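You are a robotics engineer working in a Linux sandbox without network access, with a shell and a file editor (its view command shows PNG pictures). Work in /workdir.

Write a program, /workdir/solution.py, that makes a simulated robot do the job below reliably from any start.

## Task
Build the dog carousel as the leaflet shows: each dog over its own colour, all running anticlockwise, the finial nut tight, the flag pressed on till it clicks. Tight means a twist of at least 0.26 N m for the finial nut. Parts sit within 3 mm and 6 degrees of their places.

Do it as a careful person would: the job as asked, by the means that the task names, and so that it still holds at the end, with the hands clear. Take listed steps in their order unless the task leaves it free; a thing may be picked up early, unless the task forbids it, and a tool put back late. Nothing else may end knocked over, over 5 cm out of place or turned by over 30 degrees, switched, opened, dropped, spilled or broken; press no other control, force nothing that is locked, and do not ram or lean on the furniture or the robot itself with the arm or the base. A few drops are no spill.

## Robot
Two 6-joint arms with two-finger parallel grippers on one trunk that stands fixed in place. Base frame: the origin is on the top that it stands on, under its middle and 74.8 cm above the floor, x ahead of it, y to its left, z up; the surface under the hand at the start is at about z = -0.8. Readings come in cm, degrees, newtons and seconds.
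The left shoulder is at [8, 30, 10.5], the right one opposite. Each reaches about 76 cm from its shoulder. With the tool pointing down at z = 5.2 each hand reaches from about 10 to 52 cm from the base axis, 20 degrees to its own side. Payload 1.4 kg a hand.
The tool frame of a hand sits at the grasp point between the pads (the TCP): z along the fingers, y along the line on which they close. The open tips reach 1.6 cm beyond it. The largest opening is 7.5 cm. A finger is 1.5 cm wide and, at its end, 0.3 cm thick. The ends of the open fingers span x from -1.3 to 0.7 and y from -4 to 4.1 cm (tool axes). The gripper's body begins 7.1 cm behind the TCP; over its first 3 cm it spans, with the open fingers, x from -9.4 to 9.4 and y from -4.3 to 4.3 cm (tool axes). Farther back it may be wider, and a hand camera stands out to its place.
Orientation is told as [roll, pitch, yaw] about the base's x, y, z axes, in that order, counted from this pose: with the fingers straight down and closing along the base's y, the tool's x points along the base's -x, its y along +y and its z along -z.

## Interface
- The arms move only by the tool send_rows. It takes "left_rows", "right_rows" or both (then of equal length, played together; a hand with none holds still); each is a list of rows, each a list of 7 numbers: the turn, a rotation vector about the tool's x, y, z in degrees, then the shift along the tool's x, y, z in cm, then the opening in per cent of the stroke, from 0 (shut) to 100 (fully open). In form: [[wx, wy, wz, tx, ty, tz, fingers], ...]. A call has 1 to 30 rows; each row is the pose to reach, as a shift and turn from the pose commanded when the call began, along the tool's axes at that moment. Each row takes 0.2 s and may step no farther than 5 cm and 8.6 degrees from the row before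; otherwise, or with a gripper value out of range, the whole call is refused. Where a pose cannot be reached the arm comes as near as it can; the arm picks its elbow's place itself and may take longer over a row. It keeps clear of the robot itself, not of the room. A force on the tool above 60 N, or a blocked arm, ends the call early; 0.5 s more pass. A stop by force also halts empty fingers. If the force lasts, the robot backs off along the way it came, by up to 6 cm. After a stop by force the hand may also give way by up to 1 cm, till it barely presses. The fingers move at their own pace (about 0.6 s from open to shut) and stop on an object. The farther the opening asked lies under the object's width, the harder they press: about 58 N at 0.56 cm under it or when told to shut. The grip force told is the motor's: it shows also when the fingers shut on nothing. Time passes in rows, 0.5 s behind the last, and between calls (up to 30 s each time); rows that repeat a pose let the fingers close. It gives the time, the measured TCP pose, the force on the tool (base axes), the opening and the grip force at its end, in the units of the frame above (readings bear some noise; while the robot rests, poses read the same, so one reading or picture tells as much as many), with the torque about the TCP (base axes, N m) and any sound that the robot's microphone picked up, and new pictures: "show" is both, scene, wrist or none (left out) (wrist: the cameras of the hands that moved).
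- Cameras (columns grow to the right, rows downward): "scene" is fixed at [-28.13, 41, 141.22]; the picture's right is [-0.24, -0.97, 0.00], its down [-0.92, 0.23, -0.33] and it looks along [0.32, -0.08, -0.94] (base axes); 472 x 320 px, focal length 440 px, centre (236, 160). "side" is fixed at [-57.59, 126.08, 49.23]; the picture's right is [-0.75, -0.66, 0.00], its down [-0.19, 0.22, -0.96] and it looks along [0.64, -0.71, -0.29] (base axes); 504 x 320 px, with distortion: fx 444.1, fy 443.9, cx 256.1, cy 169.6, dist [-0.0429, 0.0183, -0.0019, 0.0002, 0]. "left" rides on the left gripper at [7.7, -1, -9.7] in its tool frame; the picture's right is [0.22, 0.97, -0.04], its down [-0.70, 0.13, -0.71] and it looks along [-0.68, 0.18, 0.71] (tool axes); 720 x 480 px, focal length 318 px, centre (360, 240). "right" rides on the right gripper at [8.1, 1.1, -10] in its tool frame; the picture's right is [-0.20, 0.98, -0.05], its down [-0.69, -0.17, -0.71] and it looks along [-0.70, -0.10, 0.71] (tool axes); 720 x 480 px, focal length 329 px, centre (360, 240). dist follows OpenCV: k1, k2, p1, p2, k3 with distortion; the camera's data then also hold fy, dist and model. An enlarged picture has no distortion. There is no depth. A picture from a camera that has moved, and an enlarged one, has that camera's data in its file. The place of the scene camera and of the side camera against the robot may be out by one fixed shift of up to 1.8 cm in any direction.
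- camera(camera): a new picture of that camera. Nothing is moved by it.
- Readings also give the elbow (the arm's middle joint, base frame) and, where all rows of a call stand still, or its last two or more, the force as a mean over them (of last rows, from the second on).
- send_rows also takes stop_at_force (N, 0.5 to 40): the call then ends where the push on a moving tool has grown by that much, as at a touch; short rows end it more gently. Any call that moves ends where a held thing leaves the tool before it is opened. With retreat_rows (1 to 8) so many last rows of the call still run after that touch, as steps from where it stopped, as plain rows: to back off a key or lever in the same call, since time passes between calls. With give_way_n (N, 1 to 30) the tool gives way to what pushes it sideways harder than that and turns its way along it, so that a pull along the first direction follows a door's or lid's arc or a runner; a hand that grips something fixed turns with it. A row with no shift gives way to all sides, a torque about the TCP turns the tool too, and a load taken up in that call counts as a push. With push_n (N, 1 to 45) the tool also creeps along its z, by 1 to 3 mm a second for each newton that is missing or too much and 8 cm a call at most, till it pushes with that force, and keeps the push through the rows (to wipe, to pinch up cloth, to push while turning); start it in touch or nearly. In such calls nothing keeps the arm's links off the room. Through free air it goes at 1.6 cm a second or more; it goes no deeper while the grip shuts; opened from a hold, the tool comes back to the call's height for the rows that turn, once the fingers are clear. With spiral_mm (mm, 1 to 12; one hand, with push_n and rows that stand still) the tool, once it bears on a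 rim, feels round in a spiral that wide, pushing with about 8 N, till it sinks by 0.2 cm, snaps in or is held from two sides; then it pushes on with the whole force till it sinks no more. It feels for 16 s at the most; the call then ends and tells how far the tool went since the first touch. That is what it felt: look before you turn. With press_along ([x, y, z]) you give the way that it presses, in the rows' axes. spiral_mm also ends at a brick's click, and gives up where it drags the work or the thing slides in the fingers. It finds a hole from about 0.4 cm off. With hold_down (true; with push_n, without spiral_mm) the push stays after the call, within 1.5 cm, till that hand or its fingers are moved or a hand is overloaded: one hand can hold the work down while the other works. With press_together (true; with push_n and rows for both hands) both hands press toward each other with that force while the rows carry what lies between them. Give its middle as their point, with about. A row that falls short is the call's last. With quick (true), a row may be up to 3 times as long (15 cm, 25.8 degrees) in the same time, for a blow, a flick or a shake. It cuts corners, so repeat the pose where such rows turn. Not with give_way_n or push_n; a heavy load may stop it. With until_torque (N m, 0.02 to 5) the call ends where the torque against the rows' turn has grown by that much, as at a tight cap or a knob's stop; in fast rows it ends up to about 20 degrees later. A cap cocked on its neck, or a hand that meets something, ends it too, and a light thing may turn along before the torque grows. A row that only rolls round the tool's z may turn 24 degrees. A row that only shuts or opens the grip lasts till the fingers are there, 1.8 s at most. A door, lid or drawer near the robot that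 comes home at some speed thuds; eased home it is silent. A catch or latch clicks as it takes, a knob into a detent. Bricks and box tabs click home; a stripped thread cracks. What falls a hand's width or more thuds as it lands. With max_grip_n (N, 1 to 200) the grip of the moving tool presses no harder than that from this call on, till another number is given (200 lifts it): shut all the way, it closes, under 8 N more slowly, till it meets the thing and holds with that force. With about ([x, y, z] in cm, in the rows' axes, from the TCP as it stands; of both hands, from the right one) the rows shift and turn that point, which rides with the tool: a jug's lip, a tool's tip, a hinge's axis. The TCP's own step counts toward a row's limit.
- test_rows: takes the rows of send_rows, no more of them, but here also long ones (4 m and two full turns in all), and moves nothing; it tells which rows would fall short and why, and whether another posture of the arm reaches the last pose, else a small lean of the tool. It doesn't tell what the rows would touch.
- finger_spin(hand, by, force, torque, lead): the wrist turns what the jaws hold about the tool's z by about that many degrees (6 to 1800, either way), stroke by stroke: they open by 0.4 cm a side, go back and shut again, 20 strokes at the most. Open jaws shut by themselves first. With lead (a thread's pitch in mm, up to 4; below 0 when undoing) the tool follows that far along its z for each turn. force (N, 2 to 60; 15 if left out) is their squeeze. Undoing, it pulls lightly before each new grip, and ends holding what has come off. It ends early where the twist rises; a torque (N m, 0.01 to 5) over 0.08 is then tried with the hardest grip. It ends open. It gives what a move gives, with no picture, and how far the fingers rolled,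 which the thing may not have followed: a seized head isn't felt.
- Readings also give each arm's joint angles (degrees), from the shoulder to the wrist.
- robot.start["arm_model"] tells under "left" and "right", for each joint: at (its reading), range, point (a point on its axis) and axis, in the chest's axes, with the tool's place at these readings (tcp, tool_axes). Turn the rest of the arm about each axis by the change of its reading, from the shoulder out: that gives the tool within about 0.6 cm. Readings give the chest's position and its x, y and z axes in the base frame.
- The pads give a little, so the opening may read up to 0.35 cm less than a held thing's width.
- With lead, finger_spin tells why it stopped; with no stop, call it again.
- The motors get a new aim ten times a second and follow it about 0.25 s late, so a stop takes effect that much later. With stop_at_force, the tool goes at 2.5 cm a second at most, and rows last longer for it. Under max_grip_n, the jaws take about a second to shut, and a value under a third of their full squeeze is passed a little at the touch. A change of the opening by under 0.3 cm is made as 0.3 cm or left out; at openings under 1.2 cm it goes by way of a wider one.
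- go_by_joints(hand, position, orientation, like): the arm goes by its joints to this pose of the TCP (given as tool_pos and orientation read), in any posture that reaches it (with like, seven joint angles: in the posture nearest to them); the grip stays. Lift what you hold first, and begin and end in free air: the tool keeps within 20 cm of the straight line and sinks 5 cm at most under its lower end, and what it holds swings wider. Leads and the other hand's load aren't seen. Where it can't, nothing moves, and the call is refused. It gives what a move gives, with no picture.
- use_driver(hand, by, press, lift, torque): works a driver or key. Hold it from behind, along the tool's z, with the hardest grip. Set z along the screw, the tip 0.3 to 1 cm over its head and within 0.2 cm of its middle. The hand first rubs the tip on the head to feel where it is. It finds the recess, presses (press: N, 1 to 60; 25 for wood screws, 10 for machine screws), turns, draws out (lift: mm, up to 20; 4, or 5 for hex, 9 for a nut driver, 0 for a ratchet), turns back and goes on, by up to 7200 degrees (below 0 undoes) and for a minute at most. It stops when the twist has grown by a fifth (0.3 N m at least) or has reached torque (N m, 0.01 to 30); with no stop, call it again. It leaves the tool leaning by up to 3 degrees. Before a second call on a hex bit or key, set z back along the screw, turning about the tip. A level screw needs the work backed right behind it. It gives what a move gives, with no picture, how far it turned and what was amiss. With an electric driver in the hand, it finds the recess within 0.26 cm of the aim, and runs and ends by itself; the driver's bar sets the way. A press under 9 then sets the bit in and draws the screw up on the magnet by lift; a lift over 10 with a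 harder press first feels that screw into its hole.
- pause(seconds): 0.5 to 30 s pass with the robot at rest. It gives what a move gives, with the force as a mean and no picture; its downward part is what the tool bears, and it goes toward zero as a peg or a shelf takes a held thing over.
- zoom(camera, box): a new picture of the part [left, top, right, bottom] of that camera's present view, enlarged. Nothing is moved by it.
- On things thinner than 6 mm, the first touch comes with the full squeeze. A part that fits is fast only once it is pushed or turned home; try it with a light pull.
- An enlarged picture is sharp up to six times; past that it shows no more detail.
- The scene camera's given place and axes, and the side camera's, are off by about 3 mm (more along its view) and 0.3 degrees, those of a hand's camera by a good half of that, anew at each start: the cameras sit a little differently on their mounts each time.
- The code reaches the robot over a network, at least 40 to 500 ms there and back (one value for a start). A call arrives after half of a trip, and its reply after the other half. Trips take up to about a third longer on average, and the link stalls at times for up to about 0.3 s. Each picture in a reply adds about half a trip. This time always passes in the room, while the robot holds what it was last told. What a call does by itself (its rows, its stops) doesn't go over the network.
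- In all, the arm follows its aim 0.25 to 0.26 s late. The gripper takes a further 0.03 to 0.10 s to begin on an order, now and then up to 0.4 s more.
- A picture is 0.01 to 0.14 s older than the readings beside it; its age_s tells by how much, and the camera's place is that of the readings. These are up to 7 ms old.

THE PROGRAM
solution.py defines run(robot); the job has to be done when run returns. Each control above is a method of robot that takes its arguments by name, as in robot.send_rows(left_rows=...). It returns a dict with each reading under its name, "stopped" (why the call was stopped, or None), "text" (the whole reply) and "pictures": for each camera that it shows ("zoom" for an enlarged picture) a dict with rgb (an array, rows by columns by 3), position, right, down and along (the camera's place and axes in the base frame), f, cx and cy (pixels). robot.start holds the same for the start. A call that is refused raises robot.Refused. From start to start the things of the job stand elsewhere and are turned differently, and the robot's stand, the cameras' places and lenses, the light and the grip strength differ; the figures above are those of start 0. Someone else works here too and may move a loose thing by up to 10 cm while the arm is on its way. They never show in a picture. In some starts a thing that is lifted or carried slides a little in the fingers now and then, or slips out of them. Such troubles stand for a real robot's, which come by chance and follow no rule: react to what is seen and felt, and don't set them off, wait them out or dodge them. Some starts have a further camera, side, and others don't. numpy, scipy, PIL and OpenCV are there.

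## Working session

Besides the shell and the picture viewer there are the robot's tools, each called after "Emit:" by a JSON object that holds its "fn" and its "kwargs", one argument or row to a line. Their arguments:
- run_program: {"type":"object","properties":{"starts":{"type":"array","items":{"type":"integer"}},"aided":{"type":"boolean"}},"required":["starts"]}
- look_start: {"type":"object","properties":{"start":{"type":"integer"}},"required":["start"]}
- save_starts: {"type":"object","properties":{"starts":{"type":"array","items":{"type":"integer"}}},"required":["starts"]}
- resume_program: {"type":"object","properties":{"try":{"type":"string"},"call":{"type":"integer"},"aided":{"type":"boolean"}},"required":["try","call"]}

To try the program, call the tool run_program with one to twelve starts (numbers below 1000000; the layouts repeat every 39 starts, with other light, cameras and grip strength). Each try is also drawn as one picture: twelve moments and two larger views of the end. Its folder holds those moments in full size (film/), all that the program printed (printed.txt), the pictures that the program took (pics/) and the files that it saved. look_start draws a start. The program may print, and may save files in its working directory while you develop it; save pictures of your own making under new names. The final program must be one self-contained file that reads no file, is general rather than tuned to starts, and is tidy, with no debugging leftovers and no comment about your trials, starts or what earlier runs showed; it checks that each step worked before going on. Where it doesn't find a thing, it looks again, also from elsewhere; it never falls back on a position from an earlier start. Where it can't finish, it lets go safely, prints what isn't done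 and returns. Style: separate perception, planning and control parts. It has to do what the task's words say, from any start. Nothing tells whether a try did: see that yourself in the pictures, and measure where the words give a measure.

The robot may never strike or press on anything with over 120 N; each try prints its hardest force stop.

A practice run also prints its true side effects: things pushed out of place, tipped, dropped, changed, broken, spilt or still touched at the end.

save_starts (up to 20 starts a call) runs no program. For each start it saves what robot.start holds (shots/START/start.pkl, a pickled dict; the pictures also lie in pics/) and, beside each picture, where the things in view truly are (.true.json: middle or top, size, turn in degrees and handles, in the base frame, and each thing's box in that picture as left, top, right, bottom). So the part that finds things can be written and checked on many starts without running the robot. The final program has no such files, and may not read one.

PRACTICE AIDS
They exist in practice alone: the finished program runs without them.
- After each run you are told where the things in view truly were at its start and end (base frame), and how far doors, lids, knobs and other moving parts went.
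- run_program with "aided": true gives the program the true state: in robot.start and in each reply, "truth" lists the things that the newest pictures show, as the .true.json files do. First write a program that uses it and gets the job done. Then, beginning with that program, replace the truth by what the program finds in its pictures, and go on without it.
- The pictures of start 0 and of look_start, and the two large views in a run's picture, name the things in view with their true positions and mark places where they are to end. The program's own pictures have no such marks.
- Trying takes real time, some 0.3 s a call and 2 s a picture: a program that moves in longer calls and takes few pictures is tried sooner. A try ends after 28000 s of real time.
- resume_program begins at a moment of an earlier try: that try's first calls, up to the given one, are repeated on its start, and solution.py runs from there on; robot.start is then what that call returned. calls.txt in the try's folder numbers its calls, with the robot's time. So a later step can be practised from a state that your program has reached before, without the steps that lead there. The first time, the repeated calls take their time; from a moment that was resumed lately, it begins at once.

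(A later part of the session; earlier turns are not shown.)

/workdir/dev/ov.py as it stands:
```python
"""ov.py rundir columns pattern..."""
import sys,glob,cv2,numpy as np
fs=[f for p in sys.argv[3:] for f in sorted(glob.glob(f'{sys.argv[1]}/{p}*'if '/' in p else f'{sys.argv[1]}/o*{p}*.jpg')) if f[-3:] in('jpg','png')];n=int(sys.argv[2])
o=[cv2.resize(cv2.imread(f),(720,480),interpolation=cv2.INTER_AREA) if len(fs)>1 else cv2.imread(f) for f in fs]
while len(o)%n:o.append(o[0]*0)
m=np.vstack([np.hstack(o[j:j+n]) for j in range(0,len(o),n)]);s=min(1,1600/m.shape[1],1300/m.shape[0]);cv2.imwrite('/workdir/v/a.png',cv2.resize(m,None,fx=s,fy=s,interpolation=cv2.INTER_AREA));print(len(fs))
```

Emit:
{"fn": "resume_program", "kwargs": {
  "try": "017_start9",
  "call": 989,
  "aided": true
}}

```text
start 9: the program ran to its end; ended at 1363 s after 36 calls; force stops 0; side effects: none; picture: runs/024_start9/film.png
truly, at the start (base frame, cm): carousel deck middle [34.0, 29.5, 8.1], turned 77.0 degrees; column foot middle [31.7, 44.0, -0.4], turned 139.0 degrees; carousel column middle [35.5, 62.2, 3.6], turned 11.0 degrees; carousel ceiling middle [45.1, 48.5, 0.6], turned -83.0 degrees; striped carousel roof middle [44.5, 6.2, 1.4], turned -82.0 degrees; carousel pole middle [21.2, 52.8, 5.0], turned -25.0 degrees; red card dog middle [16.2, 23.0, 0.5], turned 156.0 degrees; carousel pole middle [22.6, 49.5, 5.0], turned -102.0 degrees; orange card dog middle [20.0, 36.3, 0.5], turned 73.0 degrees; carousel pole middle [23.9, 46.3, 5.0], turned 18.0 degrees; yellow card dog middle [26.0, 7.9, 0.5], turned -100.0 degrees; carousel pole middle [24.5, 54.1, 5.0], turned -162.0 degrees; green card dog middle [17.6, 2.0, 0.5], turned -49.0 degrees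; carousel pole middle [25.8, 50.9, 5.0], turned -131.0 degrees; blue card dog middle [31.8, 5.5, 0.5], turned 27.0 degrees; carousel pole middle [27.2, 47.6, 5.0], turned 67.0 degrees
truly, at the end (base frame, cm): carousel deck middle [33.9, 29.5, 8.1], turned 77.0 degrees; column foot middle [33.9, 29.5, 1.6], turned 141.0 degrees; carousel column middle [34.0, 29.5, 6.5], turned -48.0 degrees; carousel ceiling middle [33.9, 29.5, 11.3], turned -96.0 degrees; striped carousel roof middle [34.0, 29.5, 13.6], turned -49.0 degrees; red card dog middle [39.1, 28.7, 4.0], turned 76.0 degrees; carousel pole middle [30.3, 25.6, 5.1], turned 116.0 degrees; orange card dog middle [37.3, 33.6, 4.0], turned 137.0 degrees; carousel pole middle [28.7, 30.4, 5.1], turned -34.0 degrees; yellow card dog middle [32.1, 34.5, 4.0], turned -163.0 degrees; carousel pole middle [39.1, 28.5, 5.1], turned 117.0 degrees; green card dog middle [28.7, 30.4, 4.0], turned -106.0 degrees; carousel pole middle [35.7, 24.5, 5.1], turned 133.0 degrees; blue card dog middle [30.5, 25.5, 4.0], turned -46.0 degrees; purple card dog middle [35.8, 24.5, 4.0], turned 17.0 degrees; finial nut middle [19.2, 30.3, 0.3], turned -110.0 degrees
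Trying again: the hands have no way to handle the nut
Trying again: the hands have no way to handle the nut
Trying again: the hands have no way to handle the nut
Trying again: the hands have no way to handle the nut
Trying again: the hands have no way to handle the nut
Giving up the nut could not be mounted
['nut', 'flag']
calls 1025 wall 32 cpu 9
```

```bash
cd /workdir && head -20 runs/024_start9/log.txt | cut -c1-170; python3 dev/ov.py runs/024_start9 2 0995_ref 1001_ref; sed -n '/    def part(self/,/    def deck/p' src/c_search.py; sed -n '/    def guesses/,/^    def [a-z_]*(self.*never/p' src/c_search.py | head -70
```

```text
[989 0s c0] == ADVANCE nut 
[992 5s c1]   watcher (array([-51., -39., 129.,  82.,  79., -44.]), array([-17.03,   5.15,  18.5 ]))
[994 7s c1]   watcher (array([-51., -39., 129.,  82.,  79., -44.]), array([-17.03,   5.15,  18.5 ]))
[995 7s c1]   _refit nut 0.10 n366 g1 p2 d[0.   0.   1.96 0.02 0.29 0.  ] hand[ 0.02 -0.07 -0.09]
[995 8s c2]   _refit nut 0.38 n250 g5 p2 d[  40.18  -30.71 -124.92   -1.04    0.82   -0.52] hand[-0.16  0.12  0.61]
[995 8s c2] plan nut [18.01 29.43  1.68]y-13t90.0 None
[995 8s c2] !! TROUBLE the hands have no way to handle the nut
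[997 10s c2] == ADVANCE nut 
[998 11s c2]   watcher (array([-51., -39., 129.,  82.,  79., -45.]), array([-17.56,   5.41,  18.64]))
[1000 12s c3]   watcher (array([-51., -39., 129.,  82.,  79., -45.]), array([-17.56,   5.41,  18.64]))
[1001 12s c3]   _refit nut 0.44 n255 g1 p2 d[-0.   -0.   -0.31  0.12 -0.11  0.  ] hand[-0.02  0.03  0.61]
[1001 13s c4]   _refit nut 0.44 n255 g5 p2 d[-0.    0.   -0.01  0.03 -0.03  0.  ] hand[0.   0.01 0.62]
[1001 13s c4] plan nut [18.17 29.28  1.68]y-14t90.0 None
[1001 13s c4] !! TROUBLE the hands have no way to handle the nut
[1003 14s c4] == ADVANCE nut 
[1004 15s c4]   watcher (array([-51., -39., 129.,  82.,  79., -45.]), array([-17.67,   5.54,  18.63]))
[1006 16s c4]   watcher (array([-51., -39., 129.,  82.,  79., -45.]), array([-17.67,   5.54,  18.63]))
[1007 17s c4]   _refit nut 0.44 n256 g1 p2 d[-0.   -0.   -0.05 -0.04 -0.05  0.  ] hand[0.01 0.01 0.61]
[1007 18s c5]   _refit nut 0.44 n256 g5 p2 d[ 0.    0.    0.01 -0.01 -0.01  0.  ] hand[ 0.01 -0.    0.6 ]
[1007 18s c5] plan nut [18.12 29.23  1.68]y-14t90.0 None
4
    def part(self, kind, scale, level, shunned=(), last=None):
        """The loose part of this kind as a fitted figure, or None. It lies at level, most likely near last."""
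        spots = self._spots(kind, level, shunned)
        near = [spot for spot in spots if last is not None and norm(self.picture.on_level(spot, level)[:2] - last[:2, 3]) < 13]
        return self._best(kind, scale, near[:4], level) or self._best(kind, scale, spots[:6], level)

    def guesses(self, kind, scale, spots, level):
        """Scores and poses that the part may have at these pixels, the best first."""
        return sorted((guess for spot in spots for guess in self._guesses(kind, scale, spot, level)), key=lambda g: -g[0])

    def _best(self, kind, scale, spots, level):
        guesses = self.guesses(kind, scale, spots, level)
        best = None
        for score, frame in guesses[:5]:
            if score > max(0.2, guesses[0][0] - 0.2):
                figure = Figure(kind, frame, scale, [sliding(kind, frame, scale, 6, 0.3)])
                Fit([self.picture], [figure] + self.known).refine((5, 3, 2.5))
                figure.merit = score + figure.support()
                if figure.support() > 0.3 and figure.found > 10 and figure.merit > (best.merit if best else 0.95):
                    best = figure
        return best

    def _open(self, point):
        """Whether a point lies in the searched area with no leaflet before it."""
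        sight = point + unit(self.eye - point) * np.arange(0.0, 40.0)[:, None]
        return (((point[:2] > self.low) & (point[:2] < self.high)).all()
                and all(wall.distance(sight).min() > -0.5 for wall in self.walls))

    def _spots(self, kind, level, shunned):
        """Pixels in the middle of patches that have the part's colour and about its size."""
        shrink = min(1.0, 3.0 / self.sharpness)
        size = SHAPES[kind][0][0].bound * (1.8 if kind == "flag" else 1.0) * self.sharpness * shrink

        def blurred(layer, share):
            small = cv2.resize(layer, None, fx=shrink, fy=shrink, interpolation=cv2.INTER_AREA)
            return cv2.GaussianBlur(small, (0, 0), share * size)

        like = self.like(MAIN_PAINT[kind]) ** 2
        if kind == "pole":
            white, gold = (cv2.GaussianBlur(layer, (0, 0), 0.5 * self.sharpness) for layer in self._bands())
            like = np.sqrt(white * (gold + 0.01))
        answer = blurred(like, 0.45) - blurred(like, 1.0)
        rows, columns = np.nonzero((answer == cv2.dilate(answer, disc(size / 2))) & (answer > 0.1 * answer.max()))
        spots = (np.stack([columns, rows], 1)[np.argsort(-answer[rows, columns])[:60]] + 0.5) / shrink
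        return [spot for spot, point in zip(spots, self.picture.on_level(spots, level + 1.0))
                if self._open(point) and all(norm(point[:2] - other[:2, 3]) > 2.5 for other in shunned)]

    def _guesses(self, kind, scale, spot, level):
        """Scores and poses of the part's likeness laid over a spot, for every way that it may lie."""
        bound = np.linalg.norm(outline_points(kind) - middle_of(kind), axis=1).max()
        half, free = (30, 18) if kind == "pole" else (20, 10)
        step = 1.4 * bound * self.picture.f / self.picture.project(self.picture.on_level(spot, level))[1] / half
        grid = np.float32(spot + step * np.stack(np.mgrid[-half - free:half + free + 1,
                                                          -half - free:half + free + 1][::-1], -1))
        taken = cv2.remap(np.float32(self.taken), grid, None, cv2.INTER_NEAREST).astype(int)
        window = functools.cache(lambda name: cv2.remap(self.likeness(name), grid, None, 1) * (taken & alike(name) == 0))
        rays = self.picture.rays(grid[free:-free, free:-free]).reshape(-1, 3)

        def amount(name, mask):
            return cv2.matchTemplate(window(name), np.float32(mask), cv2.TM_CCORR)

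        for rest in rests(kind):
            height = level + place(rest, middle_of(kind))[2] * scale
            doubt = 0.0 if rest[2, 2] > 0.95 or kind in ("flag", "pole") else 0.12 if rest[2, 2] > -0.5 else 0.25
            found = []
            for angle in [0] if is_round(kind, rest) else range(0, 360, 4 if kind == "pole" else 15):
                frame = pose([*self.picture.on_level(spot, height)[:2], level]) @ spin(angle) @ scaled(rest, scale)
                paints = cast([Figure(kind, frame, scale)], self.eye, rays)[1].reshape(2 * half + 1, -1)
                body = np.uint8(paints != NOTHING)
                ring = cv2.dilate(body, disc(6)) - cv2.dilate(body, disc(1))
                score = sum(amount(list(PAINTS)[p], paints == p) for p in np.unique(paints[body > 0])) / body.sum()
                score -= amount(MAIN_PAINT[kind], ring) / math.sqrt(ring.sum() * body.sum()) + doubt
                y, x = np.unravel_index(score.argmax(), score.shape)
                shift = self.picture.on_level(grid[y + half, x + half], height) - self.picture.on_level(spot, height)
                found.append((float(score[y, x]), shifted(frame, shift)))
            yield from (guess for k, guess in enumerate(found)
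                        if guess[0] >= max(found[k - 1][0], found[(k + 1) % len(found)][0]))
    def guesses(self, kind, scale, spots, level):
        """Scores and poses that the part may have at these pixels, the best first."""
        return sorted((guess for spot in spots for guess in self._guesses(kind, scale, spot, level)), key=lambda g: -g[0])

    def _best(self, kind, scale, spots, level):
        guesses = self.guesses(kind, scale, spots, level)
        best = None
        for score, frame in guesses[:5]:
            if score > max(0.2, guesses[0][0] - 0.2):
                figure = Figure(kind, frame, scale, [sliding(kind, frame, scale, 6, 0.3)])
                Fit([self.picture], [figure] + self.known).refine((5, 3, 2.5))
                figure.merit = score + figure.support()
                if figure.support() > 0.3 and figure.found > 10 and figure.merit > (best.merit if best else 0.95):
                    best = figure
        return best

    def _open(self, point):
        """Whether a point lies in the searched area with no leaflet before it."""
        sight = point + unit(self.eye - point) * np.arange(0.0, 40.0)[:, None]
        return (((point[:2] > self.low) & (point[:2] < self.high)).all()
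                and all(wall.distance(sight).min() > -0.5 for wall in self.walls))

    def _spots(self, kind, level, shunned):
        """Pixels in the middle of patches that have the part's colour and about its size."""
        shrink = min(1.0, 3.0 / self.sharpness)
        size = SHAPES[kind][0][0].bound * (1.8 if kind == "flag" else 1.0) * self.sharpness * shrink

        def blurred(layer, share):
            small = cv2.resize(layer, None, fx=shrink, fy=shrink, interpolation=cv2.INTER_AREA)
            return cv2.GaussianBlur(small, (0, 0), share * size)

        like = self.like(MAIN_PAINT[kind]) ** 2
        if kind == "pole":
            white, gold = (cv2.GaussianBlur(layer, (0, 0), 0.5 * self.sharpness) for layer in self._bands())
            like = np.sqrt(white * (gold + 0.01))
        answer = blurred(like, 0.45) - blurred(like, 1.0)
        rows, columns = np.nonzero((answer == cv2.dilate(answer, disc(size / 2))) & (answer > 0.1 * answer.max()))
        spots = (np.stack([columns, rows], 1)[np.argsort(-answer[rows, columns])[:60]] + 0.5) / shrink
        return [spot for spot, point in zip(spots, self.picture.on_level(spots, level + 1.0))
                if self._open(point) and all(norm(point[:2] - other[:2, 3]) > 2.5 for other in shunned)]

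    def _guesses(self, kind, scale, spot, level):
        """Scores and poses of the part's likeness laid over a spot, for every way that it may lie."""
        bound = np.linalg.norm(outline_points(kind) - middle_of(kind), axis=1).max()
        half, free = (30, 18) if kind == "pole" else (20, 10)
        step = 1.4 * bound * self.picture.f / self.picture.project(self.picture.on_level(spot, level))[1] / half
        grid = np.float32(spot + step * np.stack(np.mgrid[-half - free:half + free + 1,
                                                          -half - free:half + free + 1][::-1], -1))
        taken = cv2.remap(np.float32(self.taken), grid, None, cv2.INTER_NEAREST).astype(int)
        window = functools.cache(lambda name: cv2.remap(self.likeness(name), grid, None, 1) * (taken & alike(name) == 0))
        rays = self.picture.rays(grid[free:-free, free:-free]).reshape(-1, 3)

        def amount(name, mask):
            return cv2.matchTemplate(window(name), np.float32(mask), cv2.TM_CCORR)

        for rest in rests(kind):
            height = level + place(rest, middle_of(kind))[2] * scale
            doubt = 0.0 if rest[2, 2] > 0.95 or kind in ("flag", "pole") else 0.12 if rest[2, 2] > -0.5 else 0.25
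            found = []
            for angle in [0] if is_round(kind, rest) else range(0, 360, 4 if kind == "pole" else 15):
                frame = pose([*self.picture.on_level(spot, height)[:2], level]) @ spin(angle) @ scaled(rest, scale)
                paints = cast([Figure(kind, frame, scale)], self.eye, rays)[1].reshape(2 * half + 1, -1)
                body = np.uint8(paints != NOTHING)
                ring = cv2.dilate(body, disc(6)) - cv2.dilate(body, disc(1))
                score = sum(amount(list(PAINTS)[p], paints == p) for p in np.unique(paints[body > 0])) / body.sum()
                score -= amount(MAIN_PAINT[kind], ring) / math.sqrt(ring.sum() * body.sum()) + doubt
                y, x = np.unravel_index(score.argmax(), score.shape)
                shift = self.picture.on_level(grid[y + half, x + half], height) - self.picture.on_level(spot, height)
                found.append((float(score[y, x]), shifted(frame, shift)))
            yield from (guess for k, guess in enumerate(found)
```

View /workdir/v/a.png

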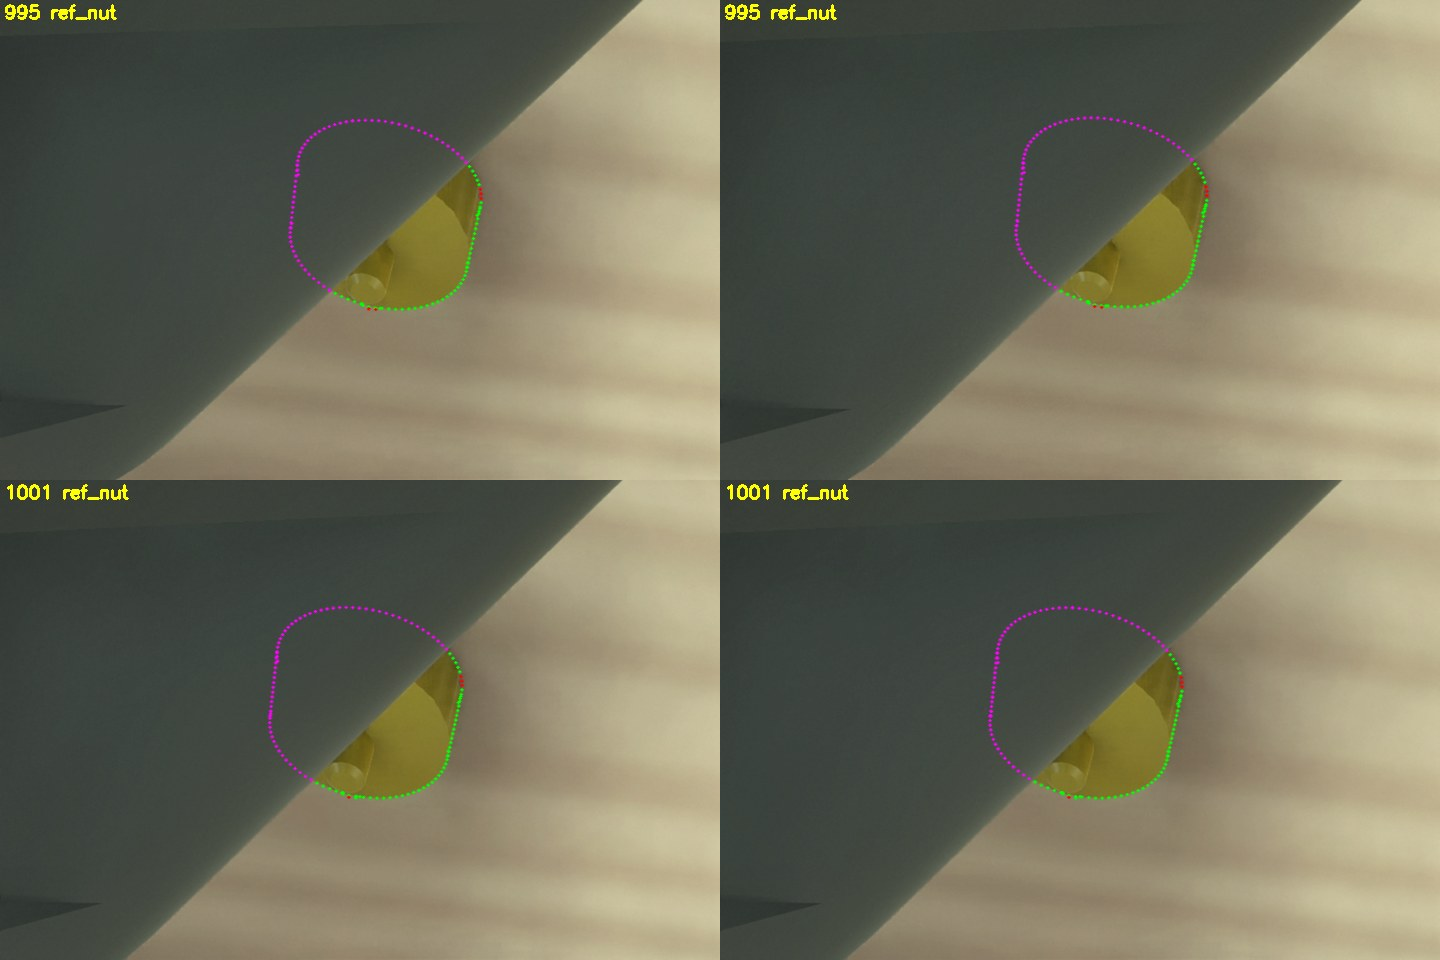

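```bash
cd /workdir && wc -l src/*.py exp/*.py dev/*.py && cat src/g_views.py src/o_scout.py src/n_mover.py
```

```text
   186 src/a_geom.py
   216 src/b_shapes.py
   372 src/c_fit.py
   252 src/c_search.py
   302 src/c_vision.py
   237 src/d_space.py
   114 src/e_world.py
   247 src/f_plan.py
    61 src/g_views.py
   166 src/m_arm.py
    96 src/n_mover.py
   118 src/o_scout.py
   316 src/p_build.py
    86 exp/base.py
   142 exp/dbg.py
    25 exp/e1.py
    14 exp/e2.py
    32 exp/e3.py
    47 exp/e4.py
    21 exp/e5.py
    19 exp/e6.py
     6 exp/r1.py
    30 exp/r2.py
    19 exp/r3.py
     9 exp/r4.py
    11 exp/r5.py
     8 exp/rt.py
   101 dev/ba.py
     9 dev/build.py
    13 dev/cat.py
     9 dev/ed.py
    15 dev/lay.py
    12 dev/lay2.py
     7 dev/ld.py
    11 dev/leaf.py
    52 dev/lib.py
    65 dev/mock.py
    10 dev/mock0.py
    18 dev/mockarm.py
    15 dev/mont.py
     6 dev/ov.py
    14 dev/t1.py
    11 dev/t2.py
    24 dev/t3.py
    16 dev/t4.py
    18 dev/t5.py
    16 dev/t6.py
     8 dev/t7.py
    17 dev/t8.py
    17 dev/t9.py
     9 dev/tr.py
    15 dev/u1.py
    18 dev/u10.py
    18 dev/u11.py
     7 dev/u12.py
    18 dev/u13.py
    17 dev/u14.py
    39 dev/u2.py
    29 dev/u3.py
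    20 dev/u4.py
    18 dev/u5.py
    15 dev/u6.py
    30 dev/u7.py
    11 dev/u8.py
    21 dev/u9.py
     3 dev/w1.py
    15 dev/w2.py
     5 dev/zs.py
  3944 total


# ======================================================================================
# Planning: from where to look
# ======================================================================================

ARM_GAP = 4.0


def postures(arm, point, count=12000):
    """Random joint angles with which the arm's camera sees a point past its fingers, and the camera's poses."""
    swing = arm.kinematics.sense * bearing(point - arm.kinematics.base)
    joints = np.random.default_rng(0).uniform([swing - 55, -45, 35, -20, 35, -108], [swing + 55, 65, 145, 85, 145, 108],
                                              (count, 6))
    cameras = arm.kinematics.chain(joints)[0] @ arm.lens
    seen = in_view(arm, cameras, point[None], 0.75, 1.0)[:, 0] & (cameras[:, 2, 3] > point[2])
    return joints[seen], cameras[seen]


def in_view(arm, cameras, points, share=0.95, margin=0.2):
    """For poses of a hand camera and for points: whether they are in the picture and clear of the fingers."""
    hand = arm.spheres()[:-22]
    hand = np.column_stack([place(inverse(arm.where() @ arm.lens), hand[:, :3]), hand[:, 3] + margin])
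    grid = np.insert(np.mgrid[-1:1:61j, -1:1:61j].reshape(2, -1).T * arm.field, 2, 1, axis=1)
    free = ~screened(np.zeros(3), 100 * grid, hand).reshape(61, 61)
    local = (points - cameras[:, None, :3, 3]) @ cameras[:, :3, :3]
    flat = local[..., :2] / np.maximum(local[..., 2:], 1e-3) / arm.field
    cells = np.round(30 * (np.clip(flat, -1, 1) + 1)).astype(int)
    return (np.abs(flat) < share).all(-1) & free[cells[..., 0], cells[..., 1]]


def tour_postures(arm, space, world, count=120):
    """Safe postures from which an arm sees much of the kit from near by."""
    marks = np.vstack([place(part.where(), outline_points(part.kind)[::12] * world.scale)
                       for part in world.things() if part.kind not in ("pole", "rack")])
    targets = [part.where()[:3, 3] + 2 * UP for part in world.all("deck", "roof", "ceiling", "rack") if part.known()]
    joints, cameras = (np.concatenate(x) for x in zip(*(postures(arm, target, 5000) for target in targets)))
    far = np.linalg.norm(marks - cameras[:, None, :3, 3], axis=-1)
    worth = (in_view(arm, cameras, marks) / np.maximum(far, 25.0) ** 2).sum(1)
    best = np.argsort(-worth)[:8 * count]
    return joints[best[space.clearance(joints[best], 6.0) > 5.5][:count]]


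def watch_posture(arm, space, world, point, marks, worker, shunned):
    """The posture from which an arm best sees the marks, and the point across the worker's own line of sight."""
    joints, cameras = postures(arm, point, 20000)
    joints, cameras = np.vstack([arm.joints, joints]), np.concatenate([[arm.where() @ arm.lens], cameras])
    eyes, screen = cameras[:, :3, 3], worker.spheres() + [0, 0, 0, 0.2]
    way, shown = unit(eyes - point), in_view(arm, cameras, marks)
    others = unit(([place(worker.where(), worker.lens[:3, 3]), *shunned] - point) * [1, 1, 0])
    travel = np.abs(joints - arm.joints).max(1)
    cost = (np.abs(np.linalg.norm(eyes - point, axis=1) - 28) / 20 + np.abs(eyes[:, 2] - world.table - 19) / 12
            + 2 * ((way @ others.T) ** 2).sum(1) + 8 * (1 - shown.mean(1)) + travel / 300 + 0.4 * (travel > 0))
    for batch in np.array_split(np.argsort(cost), len(cost) // 200 + 1):
        batch = batch[space.clearance(joints[batch]) > 2.5]
        if len(batch):
            lines = point + way[batch, None] * np.arange(2.0, 22.0, 0.7)[:, None]
            open_by = np.min([block.distance(lines).min(1) for block in world.blocks()], 0, initial=0.8)
            hidden = np.array([screened(eye, marks, screen).mean() for eye in eyes[batch]])
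            return joints[batch[np.argmin(cost[batch] + 1.2 * np.minimum(0.8 - open_by, 2.0) + 6 * hidden)]]
    return None


# ======================================================================================
# Control: looking round
# ======================================================================================

class Scout:
    """Moves the cameras so as to learn, and to keep track of, where everything is."""

    def __init__(self, world, eyes, mover):
        self.world, self.eyes, self.mover, self.arms = world, eyes, mover, mover.arms

    def survey(self):
        """Finds the kit, and calibrates both arms against it."""
        for arm in self.arms:
            self.mover.rise(arm)
            arm.open(SLIM)
        if not any(self.eyes.lay_out(*self.overview(choice, self.overview(1 - choice))) for choice in (0, 1)):
            raise Trouble("the deck is not in sight")
        for arm, scale_spread in zip(self.mover.planner.nearest(self.world.deck.where()), (0.007, 0)):
            self.calibrate(arm, scale_spread)
        self.eyes.review()

    def overview(self, parking, earlier=None):
        for arm in self.arms:
            self.mover.park(arm, parking)
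        return self.eyes.scene(earlier)

    def calibrate(self, arm, scale_spread):
        """Looks at the kit from those postures that tell the most about the arm."""
        calibration = Calibration(arm, self.world.deck.where()[:3, 3], scale_spread)
        options = list(tour_postures(arm, self.mover.space(arm), self.world))
        slopes, looks = [calibration.expected(joints)[1] for joints in options], 0
        for _ in range(min(20, len(options))):
            gains = [np.linalg.slogdet(calibration.doubt(slope))[1] - np.abs(joints - arm.joints).max() / 400
                     for joints, slope in zip(options, slopes)]
            best = int(np.argmax(gains)) if looks else 0
            del slopes[best]
            with contextlib.suppress(Trouble):
                self.mover.travel(arm, options.pop(best), wanted=5.0)
                looks += self.eyes.calibrate(calibration)
            if looks >= 11:
                break
        if looks < 3:
            raise Trouble(f"the {arm.name} hand's camera does not make out the kit")
        self.eyes.adopt(calibration)
        self.mover.park(arm)

    def views(self, part, count):
        """Near pictures of a part from several sides."""
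        eyes, marks = [], self.world.outline(part)
        for _ in range(count):
            arm = self.mover.look(marks, eyes)
            if arm:
                around = self.world.outline(part, part.parent or part)
                picture = self.eyes.hand(arm, np.vstack([around + 2 * heading(a) for a in range(0, 360, 90)]))
                eyes.append(picture.frame[:3, 3])
                yield picture

    def undisturbed(self):
        """Whether the big things on the table still stand where they stood."""
        big = [part for part in self.world.all("deck", "rack", "column", "ceiling", "roof")
               if part.parent is None and part.known()]
        return self.eyes.check(self.eyes.glance(big), big)

    def confirm(self):
        """Looks closely at what has been seen only from afar. Tells whether all of it was what it seemed."""
        doubtful = [part for part in self.world.on(None) if part.known() and not part.sure]
        for part in doubtful:
            pictures = list(self.views(part, 2))
            if pictures:
                self.eyes.identify(part, pictures)
            if not part.sure:
                part.lose()
        return all(part.sure for part in doubtful)

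    def seated(self, part, pictures=()):
        """Whether a part is seen on its pin or in its hole, in these pictures or from elsewhere."""
        seat, stroke = part.where(), self.world.stroke(part.kind)
        if pictures and self.eyes.locate(part, pictures, 0.2) is not None:
            return True
        others = [shifted(seat, height * UP) for height in np.arange(0.8, stroke + 0.4, 0.8)]
        others += [seat @ spin(angle) for angle in range(20, 360, 20) if part.kind in DOGS + ("flag",)]
        return part.known() and any(self.eyes.inspect(part, [picture]) or self.eyes.inspect(part, [picture], others)
                                    for picture in self.views(part, 3))

    def seek(self, part):
        """Looks for whatever is missing, in ever new pictures until this part and the deck are found."""
        world = self.world
        for search in self._searches(part):
            for _ in range(3):
                self.eyes.find(search)
                if self.confirm():
                    break
            if part.known() and world.deck.known():
                return
        missing = world.deck if not world.deck.known() else part.parent or part
        missing.mistaken = []
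        raise Trouble(f"the {missing.name} is not to be found")

    def _searches(self, part):
        world, eyes = self.world, self.eyes
        for parking in (0, 1):
            picture, hidden = self.overview(parking)
            things = [(thing, picture.project(thing.where()[:3, 3])[0]) for thing in world.on(None) if thing.known()]
            eyes.check(picture, [thing for thing, (x, y) in things
                                 if picture.shows(np.array([x, y])) and not hidden[int(y), int(x)]])
            yield eyes.search(picture, hidden)
        low, high = world.area.min(0) - 5, world.area.max(0) + 15
        spots = list(np.mgrid[low[0]:high[0]:20, low[1]:high[1]:20].reshape(2, -1).T)
        first = world.area.mean(0) if part.last is None else part.last[:2, 3]
        for spot in sorted([first] + spots, key=lambda spot: norm(spot - first)):
            marks = np.append(spot, world.table + 1) + [12 * heading(a) for a in range(0, 360, 30)]
            arm = self.mover.look(marks)
            if arm:
                picture = eyes.hand(arm, marks)
                picture.rest([])
                yield eyes.search(picture)


# ======================================================================================
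# Control: both arms on their ways
# ======================================================================================

SLIM = 1.5  # opening of an idle hand


class Mover:
    """Brings the arms from place to place, clear of the work and of each other."""

    PARKING = {"left": (112, 20), "right": (0, 35)}

    def __init__(self, world, planner, arms):
        self.world, self.planner, self.arms = world, planner, arms

    def other(self, arm):
        return self.arms[arm is self.arms[0]]

    def space(self, arm, beside=None):
        """The arm's free space, with the other arm as it stands or in the given postures."""
        other, held = self.other(arm), self.world.on(arm)
        load = spheres_of(held[0].kind, held[0].frame, self.world.scale) if held else None
        more = [block for joints in ([other.joints] if beside is None else beside)
                for block in other.body.blocks(joints, ARM_GAP)]
        return self.planner.space(arm, arm.width, load=load, more=more + self.world.clutter)

    def folded(self, arm, choice=0):
        return np.array([arm.kinematics.sense * self.PARKING[arm.name][choice], -25.0, 85.0, 70.0, 90.0, 0.0])

    def rise(self, arm):
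        """Takes a hand straight up and folds the arm, high over anything that may stand on the table."""
        tool, route = arm.where(), []
        across = unit(np.cross(tool[:3, 3] - arm.kinematics.base, UP))
        for height in np.arange(2.0, 31.0 - tool[2, 3], 2.0):
            joints, margin = arm.kinematics.solve([shifted(turned_about(tool, tool[:3, 3], lean * across), height * UP)
                                                   for lean in range(0, 80, 2)])
            route.append(joints[(margin > 2).argmax()])
        self.go(arm, route + [np.append(arm.joints[0], self.folded(arm)[1:])])

    def go(self, arm, route):
        stopped = arm.follow(route)
        if stopped:
            raise Trouble(f"the {arm.name} arm was stopped: {stopped}")

    def park(self, arm, choice=0):
        self.travel(arm, self.folded(arm, choice), False)

    def make_room(self, arm, postures):
        """Parks the other arm if it is in the way of these postures."""
        other = self.other(arm)
        blocks = other.body.blocks(other.joints, ARM_GAP)
        if Space(arm.body, blocks, -np.inf, arm.width).clearance(postures).min() < 2:
            self.park(other)

    def travel(self, arm, joints, may_park=True, wanted=2.0):
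        if np.abs(joints - arm.joints).max() < 0.05:
            return
        if arm.kinematics.margin(joints) < 0:
            raise Trouble(f"the {arm.name} arm cannot reach so far")
        if may_park:
            self.make_room(arm, np.linspace(arm.joints, joints, 12)[2:])
        route = self.space(arm).path(arm.joints, joints, wanted, 150)
        if route is None and may_park:
            self.park(self.other(arm))
        route = route or self.space(arm).path(arm.joints, joints, 1.0)
        if route is None:
            raise Trouble(f"the {arm.name} arm has no free way")
        self.go(arm, route[1:])

    def withdraw(self, arm):
        """Lifts a hand straight up until it and its load are clear of the work."""
        tools = [shifted(arm.where(), height * UP) for height in np.arange(0, 22, 0.5)]
        arm.line(tools[self.space(arm, []).tool_clearance(tools, 1.5).argmax()])

    def watcher(self, arm, point, marks, postures=None, shunned=()):
        """Brings the other arm's camera to bear on a point at which this arm works. Gives that arm, or None."""
        other = self.other(arm)
        if not self.world.on(other):
            other.open(SLIM)
        joints = watch_posture(other, self.space(other, postures), self.world, point, marks, arm, shunned)
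        if joints is None:
            return None
        try:
            self.travel(other, joints, False)
        except Trouble:
            return None
        return other

    def look(self, marks, shunned=()):
        """Brings the nearer arm's camera to bear on some points, not from where it has been. Gives that arm, or None."""
        point = np.append(marks[:, :2].mean(0), marks[:, 2].max())
        idle = self.planner.nearest(pose(point))[1]
        self.park(idle)
        return self.watcher(idle, point, marks, shunned=shunned)
```

```bash
cd /workdir && cat src/p_build.py
```

```text
# ======================================================================================
# Control: the job
# ======================================================================================

NOMINAL_TABLE = 0.4
PATIENCE = 12  # attempts for one part
GRIP_FORCE = {"ceiling": 40, "roof": 40, "nut": 45, "flag": 60, "column": 30}
ENTRY = {  # how deep a part creeps at first, and from what depth on its pin or hole holds it
    "foot": (1.8, 1.3), "column": (1.8, 1.3), "pole": (1.4, 0.9), "ceiling": (2.8, 2.3), "roof": (2.8, 2.3),
    "nut": (1.1, 0.35), "flag": (0.9, 0.25), **dict.fromkeys(DOGS, (1.2, 0.8)),
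}
HARDEST_GRIP = 200
RUNNING_FORCE, TIGHTENING_FORCES, CLICK_FORCE = 9.0, (16.0, 22.0, 10.0), 40.0  # down the mast
SNUG_TORQUE, ENOUGH_TORQUE, TIGHT_TORQUE = 0.15, 0.3, 0.38
SWINGS, NUT_TURNS = (120, 100, 80, 50), 10


class Builder:
    def __init__(self, robot):
        self.arms = [Arm(robot, name) for name in ("left", "right")]
        self.world = World(NOMINAL_TABLE)
        self.eyes = Eyes(robot, self.world, self.arms)
        self.planner = Planner(self.world, self.arms)
        self.mover = Mover(self.world, self.planner, self.arms)
        self.scout = Scout(self.world, self.eyes, self.mover)
        self.move, self.twist = None, 0.0

    def build(self):
        """Mounts part after part. A step that does not work out is planned afresh from what is seen then."""
        attempts = collections.Counter()
        while part := self.planner.next_part():
            attempts[part] += 1
            if attempts[part] > PATIENCE:
                raise Trouble(f"the {part.name} could not be mounted")
            try:
                self.advance(part)
            except Trouble as trouble:
                print(f"Trying again: {trouble}")
                self.recover(part)

    def advance(self, part):
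        """Takes the next step with a part."""
        world = self.world
        if not self.scout.confirm() or world.unsettled or not (part.known() and world.deck.known()):
            world.unsettled = False
            self.scout.seek(part)
        elif part.parent is world.deck:
            {"nut": self.tighten, "flag": self.click}[part.kind](part)
            part.done = True
        else:
            held = [replace(self.move, hold=part.frame, cost=0.0)] if part.holder() else None
            move = self.choose(part, self.planner.move(part, held))
            if not held:
                self.take(part, move)
            (self.seat if move.final else self.lay)(part, move)

    def choose(self, part, move):
        if move is None:
            part.sure = False
            raise Trouble(f"the hands have no way to handle the {part.name}")
        self.move = move
        return move

    def recover(self, part):
        """Frees the hands after a step has failed, and takes note of what has slipped out of them."""
        for arm in self.arms:
            with contextlib.suppress(Trouble):
                if part.parent is arm and not arm.holds(self.move.width):
                    part.lose()
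                if arm.opening == 0 and not self.world.on(arm):
                    arm.open(self.move.width + LOOSEN_BY)
                self.mover.withdraw(arm)

    def retire(self):
        """Sets down what is still in a hand, and takes both hands away."""
        for arm in self.arms:
            with contextlib.suppress(Trouble):
                for part in self.world.on(arm):
                    self.lay(part, self.choose(part, self.planner.relay(part, [replace(self.move, hold=part.frame)])))
        for arm in 2 * self.arms:
            with contextlib.suppress(Trouble):
                self.mover.park(arm)

    def pictures(self, arm, watcher, *parts):
        return [self.eyes.hand(arm)] + ([self.eyes.hand(watcher, self.world.outline(*parts))] if watcher else [])

    def fail(self, part, move, reason):
        """The trouble of a move that had better not be chosen again."""
        part.failures.append(move)
        return Trouble(reason)

    def approach(self, part, move):
        """Brings the open hand high over a part."""
        arm = move.arm
        tools = [shifted(backed(move.tool, APPROACH), height * UP) for height in (4, 2, 0)]
        try:
            self.mover.make_room(arm, arm.kinematics.joints(move.tool))
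            arm.open(move.width + OPEN_BY)
            self.mover.travel(arm, arm.kinematics.joints(tools[self.mover.space(arm).tool_clearance(tools, 1.0).argmax()]))
        except Trouble as trouble:
            raise self.fail(part, move, trouble) from trouble

    def aim(self, part, move, watcher=None):
        """Corrects the move's tool pose by a look at the part."""
        seen = self.eyes.locate(part, self.pictures(move.arm, watcher, part.parent or part, part))
        if seen is None:
            if part.known():
                part.lose()
            raise self.fail(part, move, f"the {part.name} is not where it was")
        if is_round(part.kind, seen):
            seen = seen @ spin(bearing((move.tool @ move.hold)[:3, 0]) - bearing(seen[:3, 0]))
        distance, angle = gap(seen, move.tool @ move.hold)
        if distance > 1.5 or angle > 15:
            raise Trouble(f"the {part.name} has moved")
        move.tool = seen @ inverse(move.hold)

    def descend(self, part, move, watcher=None):
        self.aim(part, move, watcher)
        move.arm.settle(backed(move.tool, APPROACH), 0.5, pace=1.5, tries=2)
        move.arm.settle(backed(move.tool, 1.6), 0.15, tries=3)
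        self.aim(part, move, watcher)
        move.arm.settle(backed(move.tool, 0.35), 0.1, tries=2)

    def grasp(self, part, move, force=None):
        move.arm.settle(move.tool, 0.07, tries=4)
        move.arm.shut(force or GRIP_FORCE.get(part.kind, 22))
        if not move.arm.holds(move.width):
            part.sure = False
            raise self.fail(part, move, f"the fingers missed the {part.name}")

    def take(self, part, move):
        arm = move.arm
        self.approach(part, move)
        if not self.scout.undisturbed():
            self.world.unsettled = True
            raise Trouble("something has been moved")
        self.descend(part, move)
        self.grasp(part, move)
        part.frame, part.parent, part.sure = move.hold, arm, True
        arm.settle(shifted(arm.where(), LIFT * UP), tries=1)
        self.mover.withdraw(arm)

    def lay(self, part, move):
        """Sets a part down on the table, to be taken anew."""
        arm, tool = move.arm, move.target @ inverse(part.frame)
        self.mover.travel(arm, arm.kinematics.joints(shifted(tool, LIFT * UP)))
        arm.settle(shifted(tool, 0.8 * UP), 0.15)
        arm.lower(tool, 0.2)
        arm.open(move.width + LOOSEN_BY)
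        frame = part.where()
        part.sure = frame[2, 2] > 0.9
        part.put(levelled(frame, self.world.table) if part.sure else move.target)
        arm.line(shifted(arm.where(), (LIFT + 1) * UP))

    def sight(self, part, move, watcher, doubt):
        """The tool pose with which the held part just meets its pin or hole, and the way up from there."""
        world, carrier = self.world, self.world.carrier(part.kind)
        pictures = self.pictures(move.arm, watcher, part, carrier)
        to_arm = self.eyes.measure(part, pictures, doubt)
        if to_arm is None:
            to_arm = self.eyes.measure(part, pictures, 6.0)
        if to_arm is None:
            world.unsettled = not self.scout.undisturbed()
            raise Trouble(f"the {part.name} is not seen over its place")
        distance, angle = gap(part.frame, move.hold)
        if distance > 1.0 or angle > 7:
            raise Trouble(f"the {part.name} has shifted in the fingers")
        seat = world.seat(part)
        if part.kind not in DOGS:
            seat = pose(seat[:3, 3], levelled(inverse(to_arm) @ part.where(), 0)[:3, :3])
        if carrier is not world.deck:
            seat = carrier.where() @ spin(bearing(seat[:3, 0]) - bearing(carrier.where()[:3, 0]))
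            seat = seat @ pose((LEVELS[part.kind][0] - LEVELS[carrier.kind][0]) * world.scale * UP)
        entry = to_arm @ seat @ pose(world.stroke(part.kind) * UP)
        return entry @ inverse(part.frame), entry[:3, 2]

    def seat(self, part, move):
        """Threads the held part onto its pin or into its hole, watched by both hand cameras."""
        world, arm, stroke = self.world, move.arm, self.world.stroke(part.kind)
        tool, (creep, held_from) = move.target @ inverse(part.frame), ENTRY[part.kind]
        tools = [shifted(tool, height * UP) for height in (stroke + HOVER, move.drop)]
        tools += clockwise(tool, move.target[:3, 3], [FIRST_TURN] * (part.kind == "nut"))
        postures, mouth, eyes = arm.kinematics.solve(tools)[0], UP * DOG_BELLY * (part.kind in DOGS), []
        self.mover.travel(arm, postures[0])
        for attempt in range(6):
            if attempt % 3 == 0:
                marks = world.outline(part, world.carrier(part.kind))
                watcher = self.mover.watcher(arm, place(move.target, mouth + (stroke + 0.3) * UP), marks, postures, eyes)
                eyes += [(watcher.where() @ watcher.lens)[:3, 3]] if watcher else []
                entry, up = self.sight(part, move, watcher, 1.5)
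                arm.settle(shifted(entry, 0.6 * up), 0.1, place(part.frame, mouth))
            entry, up = self.sight(part, move, watcher, 1.0)
            entry = shifted(entry, 0.1 * (attempt % 3 > 0) * heading(135 * attempt))
            arm.settle(shifted(entry, 0.35 * up), 0.08, place(part.frame, mouth))
            depth = creep - arm.lower(shifted(entry, -creep * up))
            if 0.45 < depth < held_from:
                depth = creep - arm.lower(shifted(entry, -creep * up), give=0.8)
            if depth > held_from:
                break
            arm.settle(shifted(entry, 0.6 * up), tries=1)
        else:
            raise Trouble(f"the {part.name} does not go into its place")
        if part.kind == "nut":
            self.screw(part, arm, FIRST_TURN)
        elif part.kind == "flag":
            depth = stroke if self.push(arm, CLICK_FORCE / 2) else depth
        else:
            arm.lower(shifted(entry, (move.drop - stroke - 0.3 * (move.drop == 0)) * up), 0.5)
        arm.open(move.width + LOOSEN_BY)
        seat = shifted(world.seat(part), max(stroke - depth, 0) * (part.kind in ("nut", "flag")) * UP)
        part.put(seat @ spin(bearing(part.where()[:3, 0]) - bearing(seat[:3, 0])), world.deck)
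        arm.line(backed(arm.where(), APPROACH) if part.kind == "flag" else shifted(entry, max(HOVER, 4.5 - stroke) * up), 1.5)
        self.verify(part, self.pictures(arm, watcher, part, world.deck))
        part.done = {"nut": False, "flag": arm.clicked}.get(part.kind, True)

    def verify(self, part, pictures):
        """Makes sure that a part has come to sit in its place."""
        if not self.scout.seated(part, pictures):
            if part.known():
                part.lose()
            raise Trouble(f"the {part.name} is not in its place")
        if part.kind not in ("nut", "flag") and self.world.height(part) > 0.5:
            part.put(part.where())
            raise Trouble(f"the {part.name} has not slid home")

    def engage(self, part, move, swing=0.0):
        """Puts the open fingers round a part on top of the mast. Gives the arm that watches."""
        top = part.where()[:3, 3]
        postures = move.arm.kinematics.solve(clockwise(move.tool, top, [0, swing / 2, swing]))[0]
        self.approach(part, move)
        watcher = self.mover.watcher(move.arm, top, self.world.outline(part, *self.world.built("roof")), postures)
        if watcher is None:
            self.mover.make_room(move.arm, postures)
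        self.descend(part, move, watcher)
        return watcher

    def screw(self, nut, arm, swing):
        """Runs the held nut down, pressing so that the deck stays put. Tells whether it has met resistance."""
        angles = [0, 1, 2.5, 6, *np.linspace(12, swing - 7, int(swing / 8) - 1), swing - 2, swing]
        tools = clockwise(arm.where(), nut.where()[:3, 3], angles)
        arm.press(tools[:3], RUNNING_FORCE * np.array([0.5, 1, 1]))
        if arm.twist() < SNUG_TORQUE and arm.press(tools[3:], RUNNING_FORCE, until_torque=SNUG_TORQUE):
            return True
        snug = arm.twist() > SNUG_TORQUE
        arm.ease(RUNNING_FORCE)
        return snug

    def wrench(self, nut, arm, swing, force):
        """Turns the held nut on by small steps until it is tight or something slips. Gives the twist that it bore."""
        start, axis, angle, twists = arm.where(), nut.where()[:3, 3], 0.0, [0.0] * 3
        arm.press([start] * 4, np.linspace(0, force, 5)[1:])
        while angle < swing and np.mean(twists[-3:]) < TIGHT_TORQUE and min(twists[-12:]) < SNUG_TORQUE:
            angle += np.clip(7 * (TIGHT_TORQUE - twists[-1]), 0.5, 2.5)
            if arm.press(clockwise(start, axis, [angle]), force):
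                raise Trouble(f"the {arm.name} arm was stopped")
            twists.append(arm.twist())
        arm.ease(force)
        return max(np.mean(twists[-count:]) - 0.04 / count for count in (3, 6, 10))

    def tighten(self, nut):
        """Runs the nut down stroke by stroke, then tightens it."""
        move, swing = self.planner.turning(nut, SWINGS, TIGHTENING_FORCES[0])
        watcher = self.engage(nut, self.choose(nut, move), swing)
        arm, forces, snug = move.arm, list(2 * TIGHTENING_FORCES), False
        for _ in range(int(NUT_TURNS * 360 / swing) + len(forces)):
            self.grasp(nut, move, snug and HARDEST_GRIP)
            if snug:
                self.twist = self.wrench(nut, arm, swing, forces[0])
                snug = self.twist > SNUG_TORQUE
                del forces[:int(snug)]
            else:
                snug = self.screw(nut, arm, swing)
            arm.open(move.width + OPEN_BY)
            if self.twist > ENOUGH_TORQUE or not forces:
                break
            turned = -twist(arm.where(), move.tool)[2]
            self.mover.go(arm, arm.kinematics.solve(clockwise(move.tool, nut.where()[:3, 3], np.linspace(turned, 0, 15)))[0])
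            self.aim(nut, move, watcher)
        else:
            raise Trouble("the finial nut does not get tight")
        arm.line(backed(arm.where(), 3.0))

    def push(self, arm, limit):
        """Presses the held flag down its peg, harder and harder. Tells whether it has clicked."""
        start, force = arm.where(), 0.0
        while not arm.clicked and force < limit and start[2, 3] - arm.where()[2, 3] < 1.5 + 0.08 * force:
            force += 2.0
            if arm.press([start] * 2, [force - 1.0, force]):
                raise Trouble(f"the {arm.name} arm was stopped")
        arm.ease(force)
        return arm.clicked

    def click(self, flag):
        """Takes the flag that sits loose on its peg from above, and presses it home."""
        move = self.choose(flag, self.planner.turning(flag, [0], CLICK_FORCE)[0])
        self.engage(flag, move)
        self.grasp(flag, move, HARDEST_GRIP)
        clicked = self.push(move.arm, CLICK_FORCE)
        move.arm.open(move.width + OPEN_BY)
        move.arm.line(backed(move.arm.where(), APPROACH))
        if not clicked:
            raise self.fail(flag, move, "the flag has not clicked")


def run(robot):
    builder = Builder(robot)
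    try:
        builder.scout.survey()
        builder.build()
    except (Trouble, robot.Refused) as trouble:
        print(f"Giving up: {trouble}")
    builder.retire()
    undone = [part.name for part in builder.world.parts if not part.done]
    print("Not done: " + ", ".join(undone) if undone else "The carousel is built.")
```

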